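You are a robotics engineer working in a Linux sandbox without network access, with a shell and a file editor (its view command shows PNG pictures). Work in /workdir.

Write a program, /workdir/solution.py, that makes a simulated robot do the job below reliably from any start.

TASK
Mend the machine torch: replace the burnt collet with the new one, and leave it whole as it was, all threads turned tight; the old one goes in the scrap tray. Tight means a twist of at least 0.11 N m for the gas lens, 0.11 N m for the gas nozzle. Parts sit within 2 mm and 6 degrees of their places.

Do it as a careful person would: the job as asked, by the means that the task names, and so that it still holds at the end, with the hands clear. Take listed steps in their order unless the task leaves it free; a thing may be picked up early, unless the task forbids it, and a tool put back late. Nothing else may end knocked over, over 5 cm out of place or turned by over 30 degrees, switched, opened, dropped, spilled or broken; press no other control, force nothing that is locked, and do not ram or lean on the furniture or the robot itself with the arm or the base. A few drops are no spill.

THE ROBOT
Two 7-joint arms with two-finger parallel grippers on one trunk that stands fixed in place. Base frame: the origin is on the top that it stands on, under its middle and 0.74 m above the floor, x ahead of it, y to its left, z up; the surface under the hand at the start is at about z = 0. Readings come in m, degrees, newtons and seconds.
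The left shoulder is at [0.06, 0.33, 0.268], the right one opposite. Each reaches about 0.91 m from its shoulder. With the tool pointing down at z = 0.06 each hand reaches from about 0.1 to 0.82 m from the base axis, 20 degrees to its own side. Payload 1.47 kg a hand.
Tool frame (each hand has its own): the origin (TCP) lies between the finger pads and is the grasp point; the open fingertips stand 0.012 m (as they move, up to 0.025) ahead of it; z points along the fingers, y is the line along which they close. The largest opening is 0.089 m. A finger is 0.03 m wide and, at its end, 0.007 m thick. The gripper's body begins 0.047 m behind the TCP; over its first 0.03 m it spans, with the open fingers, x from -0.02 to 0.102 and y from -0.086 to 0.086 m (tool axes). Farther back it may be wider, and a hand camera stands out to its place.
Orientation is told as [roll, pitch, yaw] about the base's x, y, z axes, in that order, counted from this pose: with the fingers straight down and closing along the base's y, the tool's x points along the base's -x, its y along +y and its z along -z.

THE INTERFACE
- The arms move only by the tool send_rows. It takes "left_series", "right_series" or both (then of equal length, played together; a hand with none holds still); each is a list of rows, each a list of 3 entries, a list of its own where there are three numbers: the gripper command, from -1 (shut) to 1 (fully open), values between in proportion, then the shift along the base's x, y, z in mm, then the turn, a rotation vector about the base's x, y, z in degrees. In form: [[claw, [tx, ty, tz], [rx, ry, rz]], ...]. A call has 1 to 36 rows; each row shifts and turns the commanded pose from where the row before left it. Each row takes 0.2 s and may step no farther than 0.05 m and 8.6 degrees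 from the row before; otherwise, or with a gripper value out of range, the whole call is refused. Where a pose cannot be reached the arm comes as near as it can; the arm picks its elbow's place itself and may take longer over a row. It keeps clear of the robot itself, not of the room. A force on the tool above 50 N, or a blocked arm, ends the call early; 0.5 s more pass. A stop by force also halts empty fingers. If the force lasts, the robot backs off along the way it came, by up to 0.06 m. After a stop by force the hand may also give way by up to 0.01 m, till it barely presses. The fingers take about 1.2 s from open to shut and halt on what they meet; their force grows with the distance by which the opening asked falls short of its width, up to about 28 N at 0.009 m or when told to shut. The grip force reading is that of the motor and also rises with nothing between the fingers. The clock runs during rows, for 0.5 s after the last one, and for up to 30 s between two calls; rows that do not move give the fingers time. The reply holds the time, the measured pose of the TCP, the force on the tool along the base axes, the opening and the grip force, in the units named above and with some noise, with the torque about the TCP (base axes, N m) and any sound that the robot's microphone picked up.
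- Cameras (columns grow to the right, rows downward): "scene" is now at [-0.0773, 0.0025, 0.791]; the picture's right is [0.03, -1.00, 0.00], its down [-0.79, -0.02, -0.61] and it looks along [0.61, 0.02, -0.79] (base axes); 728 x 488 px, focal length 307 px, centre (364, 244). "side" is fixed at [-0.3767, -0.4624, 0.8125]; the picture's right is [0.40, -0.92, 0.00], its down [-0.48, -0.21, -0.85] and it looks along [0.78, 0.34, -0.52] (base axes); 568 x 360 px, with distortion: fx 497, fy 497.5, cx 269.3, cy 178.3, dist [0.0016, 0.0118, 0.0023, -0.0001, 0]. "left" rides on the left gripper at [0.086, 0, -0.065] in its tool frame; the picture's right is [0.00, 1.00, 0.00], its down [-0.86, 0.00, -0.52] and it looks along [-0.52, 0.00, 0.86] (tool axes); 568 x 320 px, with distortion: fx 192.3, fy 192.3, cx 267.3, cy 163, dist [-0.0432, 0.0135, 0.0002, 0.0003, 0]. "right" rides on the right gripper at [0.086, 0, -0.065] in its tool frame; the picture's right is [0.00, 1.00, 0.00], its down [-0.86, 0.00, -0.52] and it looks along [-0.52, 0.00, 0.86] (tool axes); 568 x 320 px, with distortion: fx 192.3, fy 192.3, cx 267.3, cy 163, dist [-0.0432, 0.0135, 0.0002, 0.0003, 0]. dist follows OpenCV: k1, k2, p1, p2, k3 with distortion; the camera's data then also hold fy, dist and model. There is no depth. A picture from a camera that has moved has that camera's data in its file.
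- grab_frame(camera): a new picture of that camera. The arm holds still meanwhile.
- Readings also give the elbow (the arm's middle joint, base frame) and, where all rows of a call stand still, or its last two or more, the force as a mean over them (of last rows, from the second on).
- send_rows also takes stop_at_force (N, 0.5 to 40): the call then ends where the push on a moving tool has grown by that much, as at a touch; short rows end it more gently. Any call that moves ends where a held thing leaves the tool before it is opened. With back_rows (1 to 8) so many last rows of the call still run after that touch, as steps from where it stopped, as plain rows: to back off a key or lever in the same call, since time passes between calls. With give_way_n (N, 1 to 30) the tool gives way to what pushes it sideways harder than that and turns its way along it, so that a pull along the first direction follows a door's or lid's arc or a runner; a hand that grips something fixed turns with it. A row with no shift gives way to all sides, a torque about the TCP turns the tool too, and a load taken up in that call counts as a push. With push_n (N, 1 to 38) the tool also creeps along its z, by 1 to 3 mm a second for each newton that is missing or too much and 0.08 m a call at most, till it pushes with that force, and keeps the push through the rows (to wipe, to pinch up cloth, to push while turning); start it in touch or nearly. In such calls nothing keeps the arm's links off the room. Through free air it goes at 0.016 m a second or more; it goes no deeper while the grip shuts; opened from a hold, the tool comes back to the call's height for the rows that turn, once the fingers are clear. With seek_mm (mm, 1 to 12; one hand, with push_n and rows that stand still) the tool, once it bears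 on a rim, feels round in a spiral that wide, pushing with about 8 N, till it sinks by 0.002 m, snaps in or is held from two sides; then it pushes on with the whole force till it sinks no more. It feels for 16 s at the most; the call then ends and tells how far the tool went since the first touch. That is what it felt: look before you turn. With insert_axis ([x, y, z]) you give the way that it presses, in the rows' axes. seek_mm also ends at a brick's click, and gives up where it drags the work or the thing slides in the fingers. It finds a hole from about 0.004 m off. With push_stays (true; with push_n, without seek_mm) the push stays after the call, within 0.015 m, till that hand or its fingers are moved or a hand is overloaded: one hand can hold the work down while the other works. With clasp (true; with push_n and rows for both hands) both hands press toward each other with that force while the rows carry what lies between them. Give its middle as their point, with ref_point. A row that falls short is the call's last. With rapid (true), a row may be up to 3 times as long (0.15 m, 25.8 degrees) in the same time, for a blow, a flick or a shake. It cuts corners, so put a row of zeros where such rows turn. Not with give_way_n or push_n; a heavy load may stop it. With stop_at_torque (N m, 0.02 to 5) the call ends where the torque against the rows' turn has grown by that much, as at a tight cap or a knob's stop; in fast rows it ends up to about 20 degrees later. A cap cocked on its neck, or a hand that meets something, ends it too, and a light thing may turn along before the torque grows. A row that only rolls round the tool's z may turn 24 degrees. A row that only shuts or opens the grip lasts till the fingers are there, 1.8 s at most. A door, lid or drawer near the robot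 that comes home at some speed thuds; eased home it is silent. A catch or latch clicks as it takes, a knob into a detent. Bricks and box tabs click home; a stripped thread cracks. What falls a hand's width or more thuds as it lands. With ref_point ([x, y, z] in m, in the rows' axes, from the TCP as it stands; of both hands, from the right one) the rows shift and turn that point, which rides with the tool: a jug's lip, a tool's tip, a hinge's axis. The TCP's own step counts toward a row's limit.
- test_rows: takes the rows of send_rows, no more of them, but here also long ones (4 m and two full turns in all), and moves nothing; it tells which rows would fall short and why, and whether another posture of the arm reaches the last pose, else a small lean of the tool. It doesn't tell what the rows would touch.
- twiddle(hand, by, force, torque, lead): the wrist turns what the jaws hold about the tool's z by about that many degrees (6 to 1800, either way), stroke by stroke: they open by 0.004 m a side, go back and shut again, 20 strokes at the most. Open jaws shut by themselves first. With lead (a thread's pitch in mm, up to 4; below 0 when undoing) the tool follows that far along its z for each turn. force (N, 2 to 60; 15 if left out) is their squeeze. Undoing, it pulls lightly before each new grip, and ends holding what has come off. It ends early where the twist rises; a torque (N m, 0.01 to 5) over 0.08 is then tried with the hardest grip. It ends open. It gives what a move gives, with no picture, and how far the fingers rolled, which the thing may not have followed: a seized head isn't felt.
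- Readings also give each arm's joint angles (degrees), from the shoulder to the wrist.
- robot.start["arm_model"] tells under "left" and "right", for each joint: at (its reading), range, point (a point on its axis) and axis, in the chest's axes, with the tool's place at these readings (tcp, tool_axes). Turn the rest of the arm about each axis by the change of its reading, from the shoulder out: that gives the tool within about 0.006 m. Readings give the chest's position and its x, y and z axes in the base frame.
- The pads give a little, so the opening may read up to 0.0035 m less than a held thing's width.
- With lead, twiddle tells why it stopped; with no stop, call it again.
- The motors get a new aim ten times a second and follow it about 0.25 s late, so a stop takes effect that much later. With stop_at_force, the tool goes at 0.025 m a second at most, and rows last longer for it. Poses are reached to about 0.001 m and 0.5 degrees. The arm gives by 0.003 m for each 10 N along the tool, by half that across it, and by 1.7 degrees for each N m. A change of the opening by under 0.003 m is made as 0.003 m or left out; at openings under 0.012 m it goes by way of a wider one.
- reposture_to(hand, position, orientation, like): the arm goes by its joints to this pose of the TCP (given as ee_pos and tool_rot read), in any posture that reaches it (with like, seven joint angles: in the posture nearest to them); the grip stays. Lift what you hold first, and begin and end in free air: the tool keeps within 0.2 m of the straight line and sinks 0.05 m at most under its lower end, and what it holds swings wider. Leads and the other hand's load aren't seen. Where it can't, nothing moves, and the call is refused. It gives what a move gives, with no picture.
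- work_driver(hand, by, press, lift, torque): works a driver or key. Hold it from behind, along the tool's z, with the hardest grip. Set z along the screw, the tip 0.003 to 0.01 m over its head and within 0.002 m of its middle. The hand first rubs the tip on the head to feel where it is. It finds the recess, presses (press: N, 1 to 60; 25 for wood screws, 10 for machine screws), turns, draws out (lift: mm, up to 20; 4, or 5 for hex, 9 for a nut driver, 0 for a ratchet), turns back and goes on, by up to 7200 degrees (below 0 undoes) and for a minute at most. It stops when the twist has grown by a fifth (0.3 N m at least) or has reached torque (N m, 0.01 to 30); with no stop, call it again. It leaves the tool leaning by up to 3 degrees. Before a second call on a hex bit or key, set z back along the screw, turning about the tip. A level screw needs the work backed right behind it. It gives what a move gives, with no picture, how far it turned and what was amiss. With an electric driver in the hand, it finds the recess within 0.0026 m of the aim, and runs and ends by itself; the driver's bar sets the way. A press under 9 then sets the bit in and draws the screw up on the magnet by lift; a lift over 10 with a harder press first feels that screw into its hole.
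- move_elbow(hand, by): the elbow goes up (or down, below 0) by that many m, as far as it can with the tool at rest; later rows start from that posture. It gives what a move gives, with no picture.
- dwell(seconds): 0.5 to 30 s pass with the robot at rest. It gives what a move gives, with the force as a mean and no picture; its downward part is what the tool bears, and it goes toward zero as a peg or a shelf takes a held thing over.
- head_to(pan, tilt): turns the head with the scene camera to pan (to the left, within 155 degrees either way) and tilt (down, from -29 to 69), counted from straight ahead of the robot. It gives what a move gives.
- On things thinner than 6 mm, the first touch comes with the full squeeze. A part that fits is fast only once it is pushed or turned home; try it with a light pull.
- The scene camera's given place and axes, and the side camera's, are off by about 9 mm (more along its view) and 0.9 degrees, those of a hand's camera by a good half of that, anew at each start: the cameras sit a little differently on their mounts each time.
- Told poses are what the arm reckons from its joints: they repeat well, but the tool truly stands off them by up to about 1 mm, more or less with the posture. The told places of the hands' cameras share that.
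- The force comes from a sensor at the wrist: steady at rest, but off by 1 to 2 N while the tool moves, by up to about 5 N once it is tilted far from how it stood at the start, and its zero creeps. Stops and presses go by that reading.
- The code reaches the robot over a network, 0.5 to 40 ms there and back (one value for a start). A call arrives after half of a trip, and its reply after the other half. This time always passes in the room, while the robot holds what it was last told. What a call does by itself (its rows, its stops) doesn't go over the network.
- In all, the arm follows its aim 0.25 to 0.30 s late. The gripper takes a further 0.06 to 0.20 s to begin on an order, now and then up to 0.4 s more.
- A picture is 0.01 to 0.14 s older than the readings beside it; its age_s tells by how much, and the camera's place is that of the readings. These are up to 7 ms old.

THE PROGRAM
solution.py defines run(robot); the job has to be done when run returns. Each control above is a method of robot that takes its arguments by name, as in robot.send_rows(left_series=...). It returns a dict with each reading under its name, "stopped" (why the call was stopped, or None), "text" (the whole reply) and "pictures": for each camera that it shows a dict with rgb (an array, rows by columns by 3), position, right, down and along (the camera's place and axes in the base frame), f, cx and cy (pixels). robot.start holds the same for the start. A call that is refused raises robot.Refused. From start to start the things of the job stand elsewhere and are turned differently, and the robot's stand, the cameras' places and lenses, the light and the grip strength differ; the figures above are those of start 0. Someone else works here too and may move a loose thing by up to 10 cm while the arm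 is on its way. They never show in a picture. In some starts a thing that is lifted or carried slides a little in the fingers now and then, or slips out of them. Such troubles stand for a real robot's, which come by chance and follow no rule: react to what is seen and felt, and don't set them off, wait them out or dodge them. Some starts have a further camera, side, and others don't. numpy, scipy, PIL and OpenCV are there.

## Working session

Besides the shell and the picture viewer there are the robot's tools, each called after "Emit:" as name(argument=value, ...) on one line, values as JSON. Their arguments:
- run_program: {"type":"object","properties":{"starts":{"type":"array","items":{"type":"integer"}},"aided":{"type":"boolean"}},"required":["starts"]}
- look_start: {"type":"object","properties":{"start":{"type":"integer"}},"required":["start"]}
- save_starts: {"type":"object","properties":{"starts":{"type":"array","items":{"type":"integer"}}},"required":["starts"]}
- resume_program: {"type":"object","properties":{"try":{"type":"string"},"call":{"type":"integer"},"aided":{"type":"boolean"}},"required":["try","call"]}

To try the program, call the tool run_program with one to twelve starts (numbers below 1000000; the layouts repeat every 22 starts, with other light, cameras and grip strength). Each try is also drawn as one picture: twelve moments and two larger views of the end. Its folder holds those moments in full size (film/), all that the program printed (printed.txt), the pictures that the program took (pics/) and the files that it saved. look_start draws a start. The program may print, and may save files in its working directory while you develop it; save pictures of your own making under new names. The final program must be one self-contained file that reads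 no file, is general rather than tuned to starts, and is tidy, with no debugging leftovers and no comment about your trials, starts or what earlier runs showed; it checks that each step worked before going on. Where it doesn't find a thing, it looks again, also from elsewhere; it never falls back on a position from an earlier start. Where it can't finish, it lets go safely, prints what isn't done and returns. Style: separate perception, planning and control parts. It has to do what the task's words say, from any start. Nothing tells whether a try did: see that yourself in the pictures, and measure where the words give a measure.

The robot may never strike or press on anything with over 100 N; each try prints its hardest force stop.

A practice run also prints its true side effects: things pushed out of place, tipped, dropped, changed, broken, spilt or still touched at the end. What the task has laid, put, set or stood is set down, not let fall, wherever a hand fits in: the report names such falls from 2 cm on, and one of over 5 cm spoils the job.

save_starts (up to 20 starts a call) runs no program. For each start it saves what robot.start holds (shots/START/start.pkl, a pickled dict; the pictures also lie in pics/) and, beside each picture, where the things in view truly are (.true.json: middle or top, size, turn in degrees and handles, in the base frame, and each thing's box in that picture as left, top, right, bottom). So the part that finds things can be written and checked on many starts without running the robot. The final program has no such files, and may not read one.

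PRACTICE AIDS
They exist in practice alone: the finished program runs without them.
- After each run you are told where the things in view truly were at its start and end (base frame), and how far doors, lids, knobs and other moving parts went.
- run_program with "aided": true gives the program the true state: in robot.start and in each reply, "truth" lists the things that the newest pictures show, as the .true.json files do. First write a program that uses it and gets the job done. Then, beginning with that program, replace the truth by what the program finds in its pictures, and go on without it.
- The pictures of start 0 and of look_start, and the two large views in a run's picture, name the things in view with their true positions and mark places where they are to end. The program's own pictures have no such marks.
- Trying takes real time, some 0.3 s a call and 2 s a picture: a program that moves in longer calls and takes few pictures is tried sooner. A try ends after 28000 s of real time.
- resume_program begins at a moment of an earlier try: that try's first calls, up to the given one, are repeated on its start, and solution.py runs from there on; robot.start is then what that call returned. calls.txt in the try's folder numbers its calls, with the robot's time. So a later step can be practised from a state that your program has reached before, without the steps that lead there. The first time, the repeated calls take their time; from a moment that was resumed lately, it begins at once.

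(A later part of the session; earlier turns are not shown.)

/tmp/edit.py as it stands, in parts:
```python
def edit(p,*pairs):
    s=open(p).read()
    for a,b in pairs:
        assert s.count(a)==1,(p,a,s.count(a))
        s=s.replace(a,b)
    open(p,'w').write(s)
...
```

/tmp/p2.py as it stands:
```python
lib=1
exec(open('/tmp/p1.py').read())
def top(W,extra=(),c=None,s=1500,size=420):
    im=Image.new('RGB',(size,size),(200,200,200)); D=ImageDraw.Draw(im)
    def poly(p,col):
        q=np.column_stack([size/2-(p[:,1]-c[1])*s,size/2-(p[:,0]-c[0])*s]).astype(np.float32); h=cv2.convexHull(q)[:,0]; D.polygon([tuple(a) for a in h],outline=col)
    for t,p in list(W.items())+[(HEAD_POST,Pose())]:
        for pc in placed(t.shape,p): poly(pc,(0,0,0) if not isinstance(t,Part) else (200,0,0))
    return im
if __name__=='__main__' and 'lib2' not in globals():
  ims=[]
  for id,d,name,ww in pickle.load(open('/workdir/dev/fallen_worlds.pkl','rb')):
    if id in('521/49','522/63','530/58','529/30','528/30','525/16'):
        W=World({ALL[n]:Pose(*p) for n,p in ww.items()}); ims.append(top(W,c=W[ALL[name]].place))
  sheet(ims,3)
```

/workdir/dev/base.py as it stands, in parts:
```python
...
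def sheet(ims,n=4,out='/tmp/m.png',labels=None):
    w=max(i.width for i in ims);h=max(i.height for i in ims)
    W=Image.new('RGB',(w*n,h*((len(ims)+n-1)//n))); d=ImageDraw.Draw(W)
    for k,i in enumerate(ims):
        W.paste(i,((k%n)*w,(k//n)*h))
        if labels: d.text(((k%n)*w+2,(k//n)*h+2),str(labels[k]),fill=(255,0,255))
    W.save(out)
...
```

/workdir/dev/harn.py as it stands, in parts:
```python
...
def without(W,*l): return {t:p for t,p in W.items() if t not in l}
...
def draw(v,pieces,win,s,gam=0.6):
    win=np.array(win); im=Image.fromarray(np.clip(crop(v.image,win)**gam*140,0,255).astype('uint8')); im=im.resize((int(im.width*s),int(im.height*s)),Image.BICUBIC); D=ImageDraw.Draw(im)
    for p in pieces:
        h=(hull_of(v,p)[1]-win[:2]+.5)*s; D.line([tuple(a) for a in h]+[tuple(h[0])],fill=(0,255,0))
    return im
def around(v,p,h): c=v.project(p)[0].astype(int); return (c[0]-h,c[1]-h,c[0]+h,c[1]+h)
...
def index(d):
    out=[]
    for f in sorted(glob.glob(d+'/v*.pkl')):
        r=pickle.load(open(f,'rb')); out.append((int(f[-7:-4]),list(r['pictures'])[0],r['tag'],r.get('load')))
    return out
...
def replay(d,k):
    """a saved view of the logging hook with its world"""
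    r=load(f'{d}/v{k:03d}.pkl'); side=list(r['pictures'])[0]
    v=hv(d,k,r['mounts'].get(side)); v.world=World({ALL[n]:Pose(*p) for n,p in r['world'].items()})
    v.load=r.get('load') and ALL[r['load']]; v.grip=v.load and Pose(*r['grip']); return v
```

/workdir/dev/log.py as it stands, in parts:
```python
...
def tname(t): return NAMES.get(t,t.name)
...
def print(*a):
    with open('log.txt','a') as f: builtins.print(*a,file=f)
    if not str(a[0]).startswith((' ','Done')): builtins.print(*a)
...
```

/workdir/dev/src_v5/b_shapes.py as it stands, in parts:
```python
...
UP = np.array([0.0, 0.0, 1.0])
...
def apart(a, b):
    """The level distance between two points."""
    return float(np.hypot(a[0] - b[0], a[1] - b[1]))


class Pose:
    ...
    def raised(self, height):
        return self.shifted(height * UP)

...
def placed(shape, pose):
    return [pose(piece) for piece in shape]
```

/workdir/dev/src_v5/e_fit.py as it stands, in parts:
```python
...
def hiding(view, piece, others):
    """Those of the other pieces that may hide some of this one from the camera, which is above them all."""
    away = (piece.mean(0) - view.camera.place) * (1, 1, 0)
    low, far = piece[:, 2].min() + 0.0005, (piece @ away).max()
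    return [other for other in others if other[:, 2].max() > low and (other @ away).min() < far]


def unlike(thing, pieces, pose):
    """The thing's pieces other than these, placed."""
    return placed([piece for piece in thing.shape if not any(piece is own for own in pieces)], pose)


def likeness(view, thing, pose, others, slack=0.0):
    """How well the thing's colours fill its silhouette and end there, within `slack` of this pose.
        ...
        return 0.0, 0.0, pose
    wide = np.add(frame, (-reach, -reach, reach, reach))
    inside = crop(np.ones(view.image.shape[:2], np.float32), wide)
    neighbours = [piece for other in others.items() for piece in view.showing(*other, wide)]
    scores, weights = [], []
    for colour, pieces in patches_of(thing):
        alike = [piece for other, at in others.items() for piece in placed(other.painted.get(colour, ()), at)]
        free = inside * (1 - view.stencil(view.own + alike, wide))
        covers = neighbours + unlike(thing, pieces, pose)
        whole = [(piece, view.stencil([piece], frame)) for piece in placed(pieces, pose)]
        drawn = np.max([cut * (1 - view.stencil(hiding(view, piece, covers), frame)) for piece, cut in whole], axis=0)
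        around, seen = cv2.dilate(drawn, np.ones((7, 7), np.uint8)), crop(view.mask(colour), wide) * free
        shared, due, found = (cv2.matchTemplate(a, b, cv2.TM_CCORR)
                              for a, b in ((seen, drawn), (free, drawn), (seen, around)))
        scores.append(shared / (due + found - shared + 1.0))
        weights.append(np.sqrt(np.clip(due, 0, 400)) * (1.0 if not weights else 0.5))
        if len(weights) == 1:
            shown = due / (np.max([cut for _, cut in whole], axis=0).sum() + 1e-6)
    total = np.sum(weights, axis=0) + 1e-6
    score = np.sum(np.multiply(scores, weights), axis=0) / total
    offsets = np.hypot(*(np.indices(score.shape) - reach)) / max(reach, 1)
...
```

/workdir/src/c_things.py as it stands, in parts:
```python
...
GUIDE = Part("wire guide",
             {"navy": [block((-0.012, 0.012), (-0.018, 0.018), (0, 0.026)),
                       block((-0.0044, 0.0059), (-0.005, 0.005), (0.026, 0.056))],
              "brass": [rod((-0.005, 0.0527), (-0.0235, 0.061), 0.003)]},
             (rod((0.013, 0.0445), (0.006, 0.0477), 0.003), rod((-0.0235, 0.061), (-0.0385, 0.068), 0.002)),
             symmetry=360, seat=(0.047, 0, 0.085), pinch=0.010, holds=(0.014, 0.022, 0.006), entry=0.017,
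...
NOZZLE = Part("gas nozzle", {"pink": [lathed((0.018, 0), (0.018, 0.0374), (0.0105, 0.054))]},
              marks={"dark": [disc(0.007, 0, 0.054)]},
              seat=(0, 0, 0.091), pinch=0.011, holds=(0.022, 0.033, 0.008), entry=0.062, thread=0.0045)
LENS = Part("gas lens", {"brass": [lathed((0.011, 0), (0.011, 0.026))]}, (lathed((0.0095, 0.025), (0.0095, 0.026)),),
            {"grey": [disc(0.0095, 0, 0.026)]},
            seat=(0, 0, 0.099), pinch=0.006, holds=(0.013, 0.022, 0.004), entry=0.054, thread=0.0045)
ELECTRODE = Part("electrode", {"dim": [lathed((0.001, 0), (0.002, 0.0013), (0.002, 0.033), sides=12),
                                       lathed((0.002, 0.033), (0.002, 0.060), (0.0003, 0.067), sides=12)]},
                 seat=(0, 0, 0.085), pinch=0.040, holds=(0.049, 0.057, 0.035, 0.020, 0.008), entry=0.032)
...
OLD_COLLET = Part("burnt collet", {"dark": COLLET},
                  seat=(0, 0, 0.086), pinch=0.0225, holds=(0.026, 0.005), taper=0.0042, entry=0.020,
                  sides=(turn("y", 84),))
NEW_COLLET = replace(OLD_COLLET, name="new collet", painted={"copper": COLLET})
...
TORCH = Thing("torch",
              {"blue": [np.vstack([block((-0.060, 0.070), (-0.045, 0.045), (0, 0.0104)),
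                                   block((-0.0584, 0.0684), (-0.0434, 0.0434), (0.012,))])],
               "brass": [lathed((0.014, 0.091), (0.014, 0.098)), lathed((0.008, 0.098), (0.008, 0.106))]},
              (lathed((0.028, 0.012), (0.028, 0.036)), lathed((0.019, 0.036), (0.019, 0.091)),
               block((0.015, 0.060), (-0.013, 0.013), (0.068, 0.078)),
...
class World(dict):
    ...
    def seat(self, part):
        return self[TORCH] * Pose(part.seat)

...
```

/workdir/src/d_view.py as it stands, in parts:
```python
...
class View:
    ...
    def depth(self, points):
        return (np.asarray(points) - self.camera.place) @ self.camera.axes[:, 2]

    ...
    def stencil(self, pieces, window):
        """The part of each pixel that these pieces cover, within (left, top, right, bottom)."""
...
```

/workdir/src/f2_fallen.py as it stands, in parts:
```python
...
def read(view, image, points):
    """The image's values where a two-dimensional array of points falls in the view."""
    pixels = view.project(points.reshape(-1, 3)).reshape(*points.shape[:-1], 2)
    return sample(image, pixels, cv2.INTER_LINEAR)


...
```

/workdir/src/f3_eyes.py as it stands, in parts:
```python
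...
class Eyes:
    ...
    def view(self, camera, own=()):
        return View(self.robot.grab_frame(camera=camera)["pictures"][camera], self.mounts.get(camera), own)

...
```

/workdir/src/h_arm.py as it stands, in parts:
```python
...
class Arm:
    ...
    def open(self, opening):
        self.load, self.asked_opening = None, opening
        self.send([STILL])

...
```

```bash
cd /workdir; cat dev/log.py dev/drop.py dev/harn.py dev/p2.py dev/p3.py dev/p4.py dev/edit.py dev/show.sh dev/ev.sh; ls; ls runs 2>/dev/null | tail -30
```

```text
# ---- development only: logging
import pickle, time, traceback
np.set_printoptions(precision=4,suppress=True,linewidth=200)
NAMES={ELECTRODE:'pointed tungsten electrode'}
def tname(t): return NAMES.get(t,t.name)
def true_pose(thing,t):
    c=np.array(t['centre']); z=t['foot_top_z'][0]
    if thing is GUIDE: return Pose.level(c[0],c[1],z,t['yaw'])*Pose((0.013,0,0))
    if t['tilt']>20: return Pose(c,turn('z',t['yaw'])@turn('y',t['tilt']))
    return Pose.level(c[0],c[1],z,t['yaw'])
# ---- hooks
import builtins
def print(*a):
    with open('log.txt','a') as f: builtins.print(*a,file=f)
    if not str(a[0]).startswith((' ','Done')): builtins.print(*a)
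DEV=dict(n=0,seen={},truth={},job=None)
def _mid(thing,pose):
    c=np.vstack(thing.shape); return pose((c.min(0)+c.max(0))/2)
def _off(thing,pose):
    t=DEV['seen'].get(tname(thing))
    lean=np.round(np.degrees(np.arccos(np.clip(pose.axes[2,2],-1,1))),1)
    s=f'{thing.name} at {pose.place} yaw {pose.yaw:.1f} lean {lean}'
    if thing is TORCH:
        t=DEV['seen'].get('insulator ring')
        return s+(f' ERR {np.round(1000*(pose.place-t["centre"])[:2],1)}' if t else '')
    return s+(f' ERR {np.round(1000*(_mid(thing,pose)-t["centre"]),1)} tyaw {t["yaw"]} ttilt {t["tilt"]}' if t else '')
_init=Job.__init__
def init(self,robot):
    _init(self,robot); DEV['job']=self
    grab=robot.grab_frame
    class R:
        def __getattr__(s,k): return getattr(robot,k)
        def grab_frame(s,camera):
            r=grab(camera=camera); DEV['n']+=1; job=DEV['job']
            DEV['seen']={t['name']:t for t in r.get('truth',[]) if 'centre' in t}
            arm=next((a for a in job.arms if a.side==camera),None)
            for n,t in DEV['seen'].items():
                o=DEV['truth'].get(n)
                if o and n not in DEV.get('touched',()) and np.abs(np.subtract(o['centre'],t['centre'])).max()>0.003: print('   MOVED',n,o['centre'],t['centre'],t['yaw'],t['tilt'])
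            DEV['truth'].update(DEV['seen']); DEV['touched']={tname(a.load) for a in job.arms if a.load}
            extra=dict(world={t.name:(p.place,p.axes) for t,p in job.world.items()},mounts=dict(job.eyes.mounts))
            if arm: extra.update(tool=(arm.tool.place,arm.tool.axes),opening=arm.opening,load=arm.load and arm.load.name,grip=arm.load and (arm.grip.place,arm.grip.axes))
            q=dict(r); q['pictures']={k:dict(v,rgb=cv2.imencode('.png',np.asarray(v['rgb']))[1]) for k,v in r['pictures'].items()}
            tag=traceback.extract_stack()[-4].name
            pickle.dump(dict(q,**extra,tag=tag),open('v%03d.pkl'%DEV['n'],'wb')); print('   v%03d'%DEV['n'],camera,tag)
            return r
    self.eyes.robot=R()
Job.__init__=init
def _wrap(name,which):
    f=getattr(Eyes,name)
    def g(self,*a,**k):
        t0=time.process_time(); r=f(self,*a,**k); th=which(a)
        if name=='check_grip': d=_off(a[0].load,a[0].tool*a[0].grip)
        else: d=_off(th,self.world[th]) if th in self.world else th.name
        print('   *',name,r,d,'cpu %.1f'%(time.process_time()-t0)); return r
    setattr(Eyes,name,g)
for _n,_w in dict(find_torch=lambda a:TORCH,calibrate=lambda a:TORCH,find_loose=lambda a:a[1],find_part=lambda a:a[1],refine=lambda a:a[1],measure_lean=lambda a:ELECTRODE,check_grip=lambda a:None).items(): _wrap(_n,_w)
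_misses=Eyes.misses
def misses(self,view,thing,held=None):
    r=_misses(self,view,thing,held)
    if r: print('   * MISSES',_off(thing,self.world[thing]))
    return r
Eyes.misses=misses
_send=Arm.send
def send(self,moves,**o):
    try: return _send(self,moves,**o)
    finally:
        if self.load: DEV.setdefault('touched',set()).add(tname(self.load))
        l=self.readings;h=self.side; st=traceback.extract_stack()
        extra=' | '.join(x for x in l['text'].split('\n') if not x.startswith(('clock','left_','right_','chest','head','left joints','right joints')))
        print('     ',h[0],'/'.join(f.name for f in st[-4:-1]),len(moves),'t',l['clock'],'p',l[h+'_ee_pos'],'e',np.round(1000*(self.tool.place-self.aim.place),1),'r',l[h+'_tool_rot'],'F',l[h+'_force'],'Tz',l[h+'_wrist_torque'][2],'w',l[h+'_width'],'j',[int(a) for a in l[h+'_joint angles']],extra[:400])
Arm.send=send

# ---- development only: let parts fall on the way, to practise the recovery
_carry=Job.carry
def carry(self,part,destination):
    if 'rng' not in DEV:
        DEV['rng']=np.random.default_rng(int(abs(self.world[TORCH].place[0]*1e7))%100000)
        DEV['plan']=set(DEV['rng'].choice(DROPS,NDROPS,replace=False).tolist()); print('plan',sorted(DEV['plan']))
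    k=10-len(self.steps)
    if k in DEV['plan']: DEV['plan'].discard(k); DEV['drop']=True
    return _carry(self,part,destination)
Job.carry=carry
_send2=Arm.send
def send2(self,moves,**o):
    if DEV.pop('drop',False):
        k=int(len(moves)*DEV['rng'].uniform(0.15,0.95)); part=self.load
        _send2(self,moves[:max(k,1)])
        self.load=None; self.asked_opening=self.opening+0.012
        print('DROP',part.name,(self.tool*self.grip).place)
        _send2(self,(moves[k:]+[STILL]*3)[:3]); self.asked_opening=0.0; _send2(self,[STILL])
        raise Slip(part,self.tool.place)
    return _send2(self,moves,**o)
Arm.send=send2
DROPS,NDROPS=list(range(10)),3
exec(open('/workdir/dev/base.py').read())
exec(open('/workdir/dev/log.py').read().split('# ---- hooks')[0])
import sys
RUNS=sorted(glob.glob('/workdir/runs/018_start*')+glob.glob('/workdir/runs/020_start*'))
THINGS=[HOLDER,TRAY,SLOTTED_BLOCK,LEAFLET,NEW_COLLET,OLD_COLLET,ELECTRODE,LENS,NOZZLE,GUIDE]
BYNAME={t.name:t for t in THINGS}
def without(W,*l): return {t:p for t,p in W.items() if t not in l}
def hv(d,k,mount=None):
    r=load(f'{d}/v{k:03d}.pkl')
    if 'tool' in r:
        tool=Pose(*r['tool']); v=View(r['pic'],mount,finger_pieces(tool,r['opening'])); v.tool=tool
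    else: v=View(r['pic'],mount)
    v.r=r; v.side=list(r['pictures'])[0]; v.k=k; return v
def draw(v,pieces,win,s,gam=0.6):
    win=np.array(win); im=Image.fromarray(np.clip(crop(v.image,win)**gam*140,0,255).astype('uint8')); im=im.resize((int(im.width*s),int(im.height*s)),Image.BICUBIC); D=ImageDraw.Draw(im)
    for p in pieces:
        h=(hull_of(v,p)[1]-win[:2]+.5)*s; D.line([tuple(a) for a in h]+[tuple(h[0])],fill=(0,255,0))
    return im
def around(v,p,h): c=v.project(p)[0].astype(int); return (c[0]-h,c[1]-h,c[0]+h,c[1]+h)
def err(a,b): return np.round([*(1000*(a.place-b.place)[:2]),wrap(a.yaw-b.yaw)],1)
def cal(d):
    c=pickle.load(open(d+'/cal.pkl','rb')); c['torch']=Pose(*c['torch']); return c
def index(d):
    out=[]
    for f in sorted(glob.glob(d+'/v*.pkl')):
        r=pickle.load(open(f,'rb')); out.append((int(f[-7:-4]),list(r['pictures'])[0],r['tag'],r.get('load')))
    return out
def truths(d,upto):
    T={}
    for k in range(1,upto+1): T.update({t['name']:t for t in pickle.load(open(f'{d}/v{k:03d}.pkl','rb')).get('truth',[]) if 'centre' in t})
    return T
def states(d):
    """yield (view, world from truth-ish) for each hand view after calibration"""
    c=cal(d); T=truths(d,7); idx=index(d)
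    for k,side,tag,ld in idx:
        r=pickle.load(open(f'{d}/v{k:03d}.pkl','rb')); now={t['name']:t for t in r.get('truth',[]) if 'centre' in t}; T.update(now)
        if k<8 or side!=c['side']: continue
        W={TORCH:c['torch']}
        for th in THINGS:
            if tname(th) in T and th.name!=ld:
                p=true_pose(th,T[tname(th)])
                if isinstance(th,Part) and apart(p.place,c['torch'](th.seat))<0.004 and p.place[2]>0.08: p=c['torch']*Pose(th.seat)
                W[th]=p
        yield k,tag,ld and BYNAME[ld],W,now,c
ALL={t.name:t for t in THINGS+[TORCH]}
def replay(d,k):
    """a saved view of the logging hook with its world"""
    r=load(f'{d}/v{k:03d}.pkl'); side=list(r['pictures'])[0]
    v=hv(d,k,r['mounts'].get(side)); v.world=World({ALL[n]:Pose(*p) for n,p in r['world'].items()})
    v.load=r.get('load') and ALL[r['load']]; v.grip=v.load and Pose(*r['grip']); return v
lib=1
exec(open('/workdir/dev/p1.py').read())
def top(W,extra=(),c=None,s=1500,size=420):
    im=Image.new('RGB',(size,size),(200,200,200)); D=ImageDraw.Draw(im)
    def poly(p,col):
        q=np.column_stack([size/2-(p[:,1]-c[1])*s,size/2-(p[:,0]-c[0])*s]).astype(np.float32); h=cv2.convexHull(q)[:,0]; D.polygon([tuple(a) for a in h],outline=col)
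    for t,p in list(W.items())+[(HEAD_POST,Pose())]:
        for pc in placed(t.shape,p): poly(pc,(0,0,0) if not isinstance(t,Part) else (200,0,0))
    return im
if __name__=='__main__' and 'lib2' not in globals():
  ims=[]
  for id,d,name,ww in pickle.load(open('/workdir/dev/fallen_worlds.pkl','rb')):
    if id in('521/49','522/63','530/58','529/30','528/30','525/16'):
        W=World({ALL[n]:Pose(*p) for n,p in ww.items()}); ims.append(top(W,c=W[ALL[name]].place))
  sheet(ims,3)
# normal flow on all layouts: every step must be direct and cheap
lib=1
exec(open('/workdir/dev/p1.py').read())
def world_of(d):
    r=pickle.load(open(d+'/v008.pkl','rb')); return World({ALL[n]:Pose(*p) for n,p in r['world'].items()})
def layout_world(n):
    T={}
    for f in glob.glob(f'/workdir/shots/{n}/pics/*.true.json'):
        j=json.load(open(f)); j=j if isinstance(j,list) else j.get('things',j)
        T.update({t['name']:t for t in j if 'centre' in t})
    g,i=np.array(T['wire guide']['centre']),np.array(T['insulator ring']['centre'] if 'insulator ring' in T else T['gas nozzle']['centre'])
    W=World({TORCH:Pose.level(i[0],i[1],0,heading(g-i))})
    for p in ORIGINAL_PARTS: W[p]=W.seat(p)
    for t in (HOLDER,TRAY,SLOTTED_BLOCK,LEAFLET,NEW_COLLET):
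        if t.name in T: W[t]=true_pose(t,T[t.name])
    return W
def flow(n):
    W=layout_world(n); P=setup(W); txt=f'{n} {P[0].side[0]} missing {[t.name for t in (HOLDER,TRAY,SLOTTED_BLOCK,LEAFLET,NEW_COLLET) if t not in W]}'
    for k,part in enumerate([GUIDE,NOZZLE,LENS,ELECTRODE,OLD_COLLET,NEW_COLLET,ELECTRODE,LENS,NOZZLE,GUIDE]):
        if part not in W or (part is ELECTRODE and HOLDER not in W) or (part is OLD_COLLET and TRAY not in W): continue
        b=dest(P,W,part) if k<5 else [W.seat(part)]
        pl,g=best_grasp(P,part,W[part],b)
        if g.tool is None: txt+=' NONE'; W[part]=b[0]; continue
        grip=grip_on(part,W[part],g.tool); c,goal=pl.placing(part,grip,b); W[part]=goal*grip
        txt+=f" {g.cost:.0f}{'*' if pl is not P[0] else ''}"+(f'/{tilt_of(g.tool):.0f}' if tilt_of(g.tool)>1 else '')
    return txt
if __name__=='__main__' and 'lib3' not in globals():
  with Pool(2) as p:
    for t in p.imap(flow,range(40)): print(t,flush=True)
# random falls: can the planner recover?
lib3=1
exec(open('/workdir/dev/p3.py').read())
import sys
ORDER=[GUIDE,NOZZLE,LENS,ELECTRODE,OLD_COLLET,NEW_COLLET,ELECTRODE,LENS,NOZZLE,GUIDE]
def stages(n):
    W=layout_world(n); P=setup(W); out=[]
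    if any(t not in W for t in (HOLDER,TRAY,NEW_COLLET)): return []
    for k,part in enumerate(ORDER):
        b=dest(P,W,part) if k<5 else [W.seat(part)]
        pl,g=best_grasp(P,part,W[part],b); grip=grip_on(part,W[part],g.tool); c,goal=pl.placing(part,grip,b)
        out.append((k,World(W.without(part)),W[part].place,(goal*grip).place)); W[part]=goal*grip
    return out
def fall(rng,W,part,a,b):
    pts=np.vstack([p[::3] if len(p)>8 else p for p in part.shape]); pts=np.vstack([pts,(pts+part.middle)/2,[part.middle]])
    while True:
        s=a+(b-a)*rng.choice([0,rng.uniform(),rng.uniform(),1])+rng.normal(size=3)*0.05; s[2]=0
        att=part.sides[rng.integers(len(part.sides))] if part is ELECTRODE or rng.uniform()<0.75 else part.attitudes[rng.choice([0,0,0,1])] if part in (LENS,NEW_COLLET,OLD_COLLET) else np.eye(3)
        s[2]=GROUNDS[W.bearer(s)]; pose=part.at_rest(s,turn('z',rng.uniform(0,360))@att)
        if all(t.distance(p.inverse()(pose(pts))).min()>-0.0003 for t,p in W.items()) and HEAD_POST.distance(pose(pts)).min()>0: return pose
def ser(W): return {k.name:(p.place,p.axes) for k,p in W.items()}
def make(n):
    rng=np.random.default_rng(n); out=[]
    for k,W,a,b in stages(n):
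        for _ in range(2 if ORDER[k] is ELECTRODE else 1):
            V=World(W); V[ORDER[k]]=fall(rng,W,ORDER[k],a,b); out.append((f'{n}/{k}',None,ORDER[k].name,ser(V)))
    return out
if __name__=='__main__' and 'lib4' not in globals():
  with Pool(2) as p:
    if not os.path.exists('/workdir/dev/random_falls.pkl'):
        pickle.dump([c for cs in p.imap(make,range(22)) for c in cs],open('/workdir/dev/random_falls.pkl','wb'))
    C=pickle.load(open('/workdir/dev/random_falls.pkl','rb'))
    for i,t in enumerate(p.imap(one,C)): print(i,t,flush=True)
def edit(p,*pairs):
    s=open(p).read()
    for a,b in pairs:
        assert s.count(a)==1,(p,a,s.count(a))
        s=s.replace(a,b)
    open(p,'w').write(s)
def between(p,a,b,new):
    s=open(p).read(); i=s.index(a); j=s.index(b,i) if b else len(s)
    open(p,'w').write(s[:i]+new+s[j:])
#!/bin/bash
# show.sh run from-pattern n
grep -A${3:-60} -m1 -E "$2" /workdir/runs/$1/log.txt | sed -E 's/ j \[[^]]*\]//; s/\(right hand\): the force on the tool changed by as much as was asked.*/TOUCH/; s/\(left hand\): the force on the tool changed by as much as was asked.*/TOUCH/; s#/follow/send2?##; s#/send2##' | cut -c1-${4:-190}
#!/bin/bash
# ev.sh run from-pattern n : events only
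grep -A2000 -m1 -E "$2" /workdir/runs/$1/log.txt | grep -E "DROP|Trying|Stopped|While|\*|MOVED|heard|Done|stopped|out of reach|shut_on|/open" | sed -E 's/ j \[[^]]*\]//; s/\((right|left) hand\): the force on the tool changed by as much as was asked.*/TOUCH/; s#/follow/send2?##; s#/send2##; s/ e \[[^]]*\]//; s/ Tz [-0-9.]*//; s/ cpu.*//' | head -${3:-60} | cut -c1-${4:-175}
dev
pics
runs
shots
solution.py
src
start0
025_start528
025_start529
025_start530
025_start533
026_start500
026_start503
026_start505
026_start506
027_start500
027_start501
027_start502
027_start504
027_start505
027_start506
027_start507
027_start508
027_start509
027_start510
028_start600
028_start601
028_start602
028_start603
028_start604
028_start605
028_start606
028_start607
028_start608
028_start609
028_start610
028_start611
```

```bash
cd /workdir; cat dev/p1.py dev/base.py; cat > /tmp/e1.py <<'EOF'
exec(open('/workdir/dev/edit.py').read())
edit('/workdir/src/e_fit.py',
("""    low, far = piece[:, 2].min() + 0.0005, (piece @ away).max()
    return [other for other in others if other[:, 2].max() > low and (other @ away).min() < far]
""","""    low, high, far = piece.min(0), piece.max(0), (piece @ away).max()

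    def enclosed(other):
        return np.all(other.max(0) < high - 0.002) and np.all(other.min(0)[:2] > low[:2] + 0.002)

    return [other for other in others
            if other[:, 2].max() > low[2] + 0.0005 and (other @ away).min() < far and not enclosed(other)]


def uncovered(view, cuts, covers, window):
    \"\"\"These (piece, stencil) pairs, less what the covers hide of each.\"\"\"
    return [(piece, cut * (1 - view.stencil(hiding(view, piece, covers), window))) for piece, cut in cuts]
"""),
("""        covers = neighbours + unlike(thing, pieces, pose)
        whole = [(piece, view.stencil([piece], frame)) for piece in placed(pieces, pose)]
        drawn = np.max([cut * (1 - view.stencil(hiding(view, piece, covers), frame)) for piece, cut in whole], axis=0)
""","""        whole = [(piece, view.stencil([piece], frame)) for piece in placed(pieces, pose)]
        whole = uncovered(view, whole, unlike(thing, pieces, pose), frame)
        drawn = np.max([cut for _, cut in uncovered(view, whole, neighbours, frame)], axis=0)
"""))
EOF
python3 /tmp/e1.py; OMP_NUM_THREADS=1 python3 dev/p3.py
```

```text
exec(open('/workdir/dev/harn.py').read())
from multiprocessing import Pool
SH={'left':np.array([0.06,0.33,0.268]),'right':np.array([0.06,-0.33,0.268])}
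def setup(W):
    P=[Planner(s,SH,W) for s in SH]; P.sort(key=lambda p:p.stretch(Pose(W[TORCH].place+0.2*UP,tool_axes(0)))); return P
def dest(P,W,part):
    if part is OLD_COLLET: return resting(part,W[TRAY].place+0.004*UP,[np.eye(3),*part.sides])
    return [W.small_hole()] if part is ELECTRODE else resting(part,P[0].free_spot(part),[np.eye(3)])
def plan(W,part):
    P=setup(W); t0=time.time(); txt=''; ok=False
    for _ in range(3):
        pose=W[part]; b=dest(P,W,part); stop=stopover(P,part,pose,b)
        pl,g=best_grasp(P,part,pose,[stop] if stop else b)
        if g.tool is None: txt+=' NONE'; break
        c,goal=pl.placing(part,grip_on(part,pose,g.tool),[stop] if stop else b)
        txt+=f" | {pl.side[0]}{'*' if pl is not P[0] else ''} {'stop' if stop else 'dest'} cost {g.cost:.0f} tilt {tilt_of(g.tool):.0f}>{tilt_of(goal):.0f} open {1000*g.opening:.0f} tips {1000*tips_height(g.tool):.1f}"
        if not stop: ok=True; break
        W[part]=stop
    return ok,txt+' %.1fs'%(time.time()-t0)
def one(w):
    id,d,name,ww=w; W=World({ALL[n]:Pose(*p) for n,p in ww.items()}); part=ALL[name]
    head=f'{id} {name} {W[part].place} lean {angle(W[part].axes[:,2],UP):.0f} in {W.bearer(W[part].place) and W.bearer(W[part].place).name}'
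    return head+plan(W,part)[1]
if __name__=='__main__' and 'lib' not in globals():
  with Pool(2) as p:
    for t in p.imap(one,pickle.load(open('/workdir/dev/fallen_worlds.pkl','rb'))): print(t,flush=True)
import pickle,glob,json,os,time
_src=''.join(open(f).read() for f in sorted(glob.glob('/workdir/src/*.py')))
exec(compile(_src,'solution','exec'))
from PIL import Image,ImageDraw
np.set_printoptions(precision=4,suppress=True,linewidth=200)
def V(f,cal=None,own=()):
    r=pickle.load(open(f,'rb')); return View(list(r['pictures'].values())[0],cal,own)
def overlay(v,items,win=None,s=4,margin=15):
    if win is None: win=v.window([p for sh,po,_ in items for p in placed(sh,po)],margin)
    im=Image.fromarray(np.clip(crop(v.image,win)*120,0,255).astype('uint8')); im=im.resize((im.width*s,im.height*s),Image.BICUBIC); d=ImageDraw.Draw(im)
    for sh,po,hid in items:
        pts,_=outline(v,sh,po,hid)
        if len(pts):
            for u,w in (v.project(po(pts))-win[:2]+0.5)*s: d.point([u,w],fill=(0,255,0)); d.point([u-1,w],fill=(0,255,0))
    return im
def sheet(ims,n=4,out='/tmp/m.png',labels=None):
    w=max(i.width for i in ims);h=max(i.height for i in ims)
    W=Image.new('RGB',(w*n,h*((len(ims)+n-1)//n))); d=ImageDraw.Draw(W)
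    for k,i in enumerate(ims):
        W.paste(i,((k%n)*w,(k//n)*h))
        if labels: d.text(((k%n)*w+2,(k//n)*h+2),str(labels[k]),fill=(255,0,255))
    W.save(out)
def load(f):
    r=pickle.load(open(f,'rb'))
    for p in r['pictures'].values():
        if np.ndim(p['rgb'])<3: p['rgb']=cv2.imdecode(p['rgb'],1)
    r['pic']=list(r['pictures'].values())[0]; r['T']={t['name']:t for t in r.get('truth',[]) if 'centre' in t}
    return r
0 r missing [] 0 0 0 0 1 1 0 0 0 0
1 r missing [] 0 0 0 0 0 1 0 0 0 0
2 r missing [] 0 0 0 0 1 1 0 0 0 0
3 r missing ['leaflet'] 1/10 0 0 0 0 0 0 0 0 1/10
4 r missing ['leaflet'] 0 0 0 0 0 0 0 0 0 0
5 r missing [] 0 0 0 0 0 1 0 0 0 0
6 r missing ['leaflet'] 1/10 0 0 0 0 1/10 0 0 0 1/10
7 r missing ['leaflet'] 0 0 0 0 0 0 0 0 0 0
8 r missing ['leaflet'] 1/10 0 0 0 0 1 0 0 0 1/10
9 r missing [] 0 0 0 0 0 1 0 0 0 0
10 r missing ['leaflet'] 0 0 0 0 0 2 0 0 0 0
11 r missing [] 0 0 0 0 1 3/10 0 0 0 0
12 r missing ['leaflet'] 0 0 0 0 0 1 0 0 0 0
13 r missing ['leaflet'] 0 0 0 0 0 0 0 0 0 0
14 r missing ['slotted block'] 0 0 0 0 1 0 0 0 0 0
15 l missing ['spares holder', 'scrap tray', 'slotted block', 'leaflet'] 0 0 0 1 0 0 0
16 r missing ['leaflet'] 1/10 0 0 0 0 5*/10 1 0 0 1/10
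17 l missing [] 0 0 0 0 0 1 0 0 0 0
18 r missing ['leaflet'] 0 0 0 0 0 0 0 0 0 0
19 r missing [] 0 0 0 0 0 2 0 0 0 0
20 r missing ['leaflet'] 1/10 0 0 0 0 2 0 0 0 1/10
21 r missing [] 0 0 0 0 0 0 0 0 0 0
22 r missing [] 0 0 0 0 1 1 0 0 0 0
23 r missing ['leaflet'] 0 0 0 0 0 1 0 0 0 0
24 r missing ['slotted block'] 0 0 0 0 1 1 0 0 0 0
25 r missing ['leaflet'] 1/10 0 0 0 0 0 0 0 0 1/10
26 r missing ['leaflet'] 0 0 0 0 0 0 0 0 0 0
27 r missing ['slotted block'] 0 0 0 0 0 1 0 0 0 0
28 r missing ['leaflet'] 1/10 0 0 0 0 1/10 0 0 0 1/10
29 r missing ['leaflet'] 0 0 0 0 0 0 0 0 0 0
30 r missing ['leaflet'] 1/10 0 0 0 0 1 0 0 0 1/10
31 r missing [] 0 0 0 0 0 1 0 0 0 0
32 r missing ['leaflet'] 0 0 0 0 0 2 0 0 0 0
33 r missing [] 0 0 0 0 1 3/10 0 0 0 0
34 r missing ['leaflet'] 0 0 0 0 0 1 0 0 0 0
35 r missing [] 0 0 0 0 1 0 0 0 0 0
36 r missing ['slotted block'] 0 0 0 0 1 0 0 0 0 0
37 l missing ['spares holder', 'scrap tray', 'slotted block'] 0 0 0 1 0 0 0
38 r missing [] 1/10 0 0 0 1 6*/10 1 0 0 1/10
39 l missing [] 0 0 0 0 0 1 0 0 0 0
```

```bash
cd /workdir; cat > dev/t5.py <<'EOF'
# likeness of parts on their seats: present vs absent
exec(open('/workdir/dev/harn.py').read())
from multiprocessing import Pool
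PARTS=[GUIDE,NOZZLE,LENS,ELECTRODE,OLD_COLLET,NEW_COLLET]
def job(d):
    out=[]; T={}
    for k,side,tag,ld in index(d):
        v=replay(d,k); T.update(v.r['T'])
        if k<8 or side=='scene' or TORCH not in v.world or side not in v.r['mounts']: continue
        W=v.world; held={v.load:v.tool*v.grip} if v.load else {}
        if v.depth(W[TORCH].place+0.1*UP)>0.33: continue
        fitted=W.fitted()
        for part in PARTS:
            if part is v.load or tname(part) not in T: continue
            t=T[tname(part)]; seat=W.seat(part)
            present=apart(t['centre'],_mid(part,seat))<0.004 and abs(t['foot_top_z'][0]-seat.place[2])<0.006
            chain=[NOZZLE,LENS,ELECTRODE]
            top=[p for p in fitted if p is not part]
            if part is not GUIDE:
                rank={NOZZLE:3,LENS:2,ELECTRODE:1,OLD_COLLET:0,NEW_COLLET:0,GUIDE:4}
                if any(rank[p]>=rank[part] for p in top): continue
            pose=seat.raised(t['foot_top_z'][0]-seat.place[2]) if present else seat
            s,w,_=likeness(v,part,pose,{**W.without(part),**held},0.005)
            s2,w2,_=likeness(v,part,pose,{**W.without(part),**held},0.002)
            out.append((d[-3:],k,tag,part.name,present,s,w,s2,w2,bool(held)))
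    return out
def _mid(thing,pose):
    c=np.vstack(thing.shape); return pose((c.min(0)+c.max(0))/2)
if __name__=='__main__':
    with Pool(2) as p: R=[r for rs in p.imap(job,sorted(glob.glob('/workdir/runs/028_start*'))) for r in rs]
    pickle.dump(R,open('/tmp/t5.pkl','wb'))
    for part in PARTS:
        for present in (True,False):
            rs=[r for r in R if r[3]==part.name and r[4]==present and not r[9]]
            ok=[r for r in rs if r[6]>0.15]
            print(part.name,present,len(rs),len(ok),'score5',np.percentile([r[5] for r in ok],[0,5,50,95,100]).round(2) if ok else '', 'score2',np.percentile([r[7] for r in ok],[0,5,50,95,100]).round(2) if ok else '','w',np.percentile([r[6] for r in rs],[0,5,50,95,100]).round(2) if rs else '')
            for r in sorted(ok,key=lambda r:r[5]*(1 if present else -1))[:3]: print('     ',r[:3],np.round(r[5:9],2))
EOF
time OMP_NUM_THREADS=1 python3 dev/t5.py
```

```text
wire guide True 21 21 score5 [0.65 0.66 0.81 0.86 0.86] score2 [0.65 0.66 0.8  0.84 0.85] w [1. 1. 1. 1. 1.]
      ('608', 41, 'put') [0.65 1.   0.65 1.  ]
      ('608', 8, 'approach') [0.66 1.   0.66 1.  ]
      ('609', 45, 'put') [0.67 1.   0.67 1.  ]
wire guide False 451 238 score5 [-0.   -0.    0.    0.01  0.13] score2 [-0.   -0.    0.    0.01  0.12] w [0.   0.   0.32 1.   1.  ]
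      ('601', 28, 'look_at') [0.13 1.   0.1  1.  ]
      ('606', 28, 'look_at') [0.13 1.   0.09 1.  ]
      ('601', 26, 'look_at') [0.12 1.   0.12 1.  ]
gas nozzle True 57 35 score5 [0.36 0.65 0.8  0.96 0.96] score2 [0.   0.37 0.8  0.96 0.96] w [0.   0.   0.33 1.   1.  ]
      ('611', 38, 'approach') [0.36 0.34 0.36 0.34]
      ('611', 10, 'put') [0.37 0.33 0.37 0.33]
      ('602', 11, 'look_at') [0.77 1.   0.77 1.  ]
gas nozzle False 394 211 score5 [-0.   -0.    0.01  0.12  0.15] score2 [-0.   -0.    0.    0.05  0.15] w [0.   0.   0.44 1.   1.  ]
      ('610', 31, 'put') [0.15 1.   0.04 1.  ]
      ('603', 104, 'side_views') [0.15 1.   0.15 1.  ]
      ('603', 40, 'look_at') [0.14 1.   0.07 1.  ]
gas lens True 185 58 score5 [0.3  0.41 0.61 0.89 0.95] score2 [0.37 0.44 0.6  0.88 0.95] w [0.   0.   0.   0.87 1.  ]
      ('603', 14, 'approach') [0.3  0.41 0.4  0.11]
      ('601', 47, 'look_at') [0.38 0.31 0.47 0.14]
      ('601', 14, 'approach') [0.38 0.23 0.47 0.07]
gas lens False 209 99 score5 [0.03 0.04 0.2  0.25 0.28] score2 [0.02 0.04 0.18 0.25 0.28] w [0.  0.  0.1 0.7 1. ]
      ('607', 29, 'side_views') [0.28 0.3  0.21 0.  ]
      ('603', 82, 'look_at') [0.27 0.61 0.27 0.61]
      ('600', 37, 'look_at') [0.27 0.69 0.25 0.56]
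electrode True 49 23 score5 [0.41 0.47 0.61 0.77 0.85] score2 [0.41 0.46 0.61 0.77 0.85] w [0.   0.   0.   0.53 0.55]
      ('605', 16, 'look_at') [0.41 0.45 0.41 0.45]
      ('609', 17, 'approach') [0.46 0.46 0.45 0.46]
      ('600', 17, 'approach') [0.51 0.5  0.51 0.5 ]
electrode False 160 77 score5 [-0.   -0.    0.23  0.47  0.54] score2 [-0.   -0.    0.14  0.4   0.48] w [0.   0.   0.03 1.   1.  ]
      ('603', 85, 'look_at') [0.54 0.39 0.48 0.39]
      ('603', 36, 'look_at') [0.54 0.4  0.44 0.4 ]
      ('603', 57, 'look_at') [0.52 0.38 0.48 0.38]
burnt collet True 18 10 score5 [0.74 0.78 0.86 0.89 0.89] score2 [0.74 0.78 0.86 0.89 0.89] w [0.   0.   0.83 0.98 0.99]
      ('600', 20, 'put') [0.74 0.85 0.74 0.85]
      ('609', 26, 'approach') [0.84 0.82 0.84 0.82]
      ('600', 21, 'approach') [0.85 0.9  0.85 0.9 ]
burnt collet False 79 55 score5 [-0.   -0.    0.08  0.35  0.69] score2 [-0.   -0.    0.08  0.35  0.46] w [0.   0.   0.58 1.   1.  ]
      ('603', 98, 'approach') [0.69 0.16 0.46 0.  ]
      ('603', 46, 'look_at') [0.35 1.   0.35 1.  ]
      ('603', 39, 'look_at') [0.35 1.   0.35 1.  ]
new collet True 63 28 score5 [0.53 0.79 0.89 0.93 0.94] score2 [0.51 0.79 0.89 0.93 0.93] w [0. 0. 0. 1. 1.]
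      ('600', 35, 'look_at') [0.53 0.6  0.51 0.6 ]
      ('600', 30, 'look_at') [0.78 0.5  0.78 0.5 ]
      ('600', 32, 'look_at') [0.83 0.5  0.83 0.5 ]
new collet False 79 54 score5 [-0.    0.    0.01  0.04  0.04] score2 [-0.    0.    0.01  0.04  0.04] w [0.   0.   0.58 1.   1.  ]
      ('603', 64, 'look_at') [0.04 0.75 0.04 0.75]
      ('603', 71, 'look_at') [0.04 0.76 0.04 0.76]
      ('603', 85, 'look_at') [0.04 0.74 0.04 0.74]
real	0m17.974s
user	0m29.743s
sys	0m1.157s
```

```bash
cd /workdir; cat > /tmp/a.py <<'EOF'
exec(open('/workdir/dev/harn.py').read())
ims=[];lab=[]
for d,k,part in (('603',14,LENS),('601',14,LENS),('601',47,LENS),('601',18,LENS),('601',19,LENS),('601',20,LENS),('607',29,LENS),('603',82,LENS),('611',38,NOZZLE),('603',85,ELECTRODE),('603',36,ELECTRODE),('605',16,ELECTRODE)):
    v=replay(f'/workdir/runs/028_start{d}',k); W=v.world; seat=W.seat(part)
    win=around(v,seat(part.middle),40)
    ims.append(draw(v,placed(part.shape,seat),win,4)); lab.append(f'{d}/{k} {part.name}')
sheet(ims,4,labels=lab)
EOF
python3 /tmp/a.py
```

```text
(no output)
```

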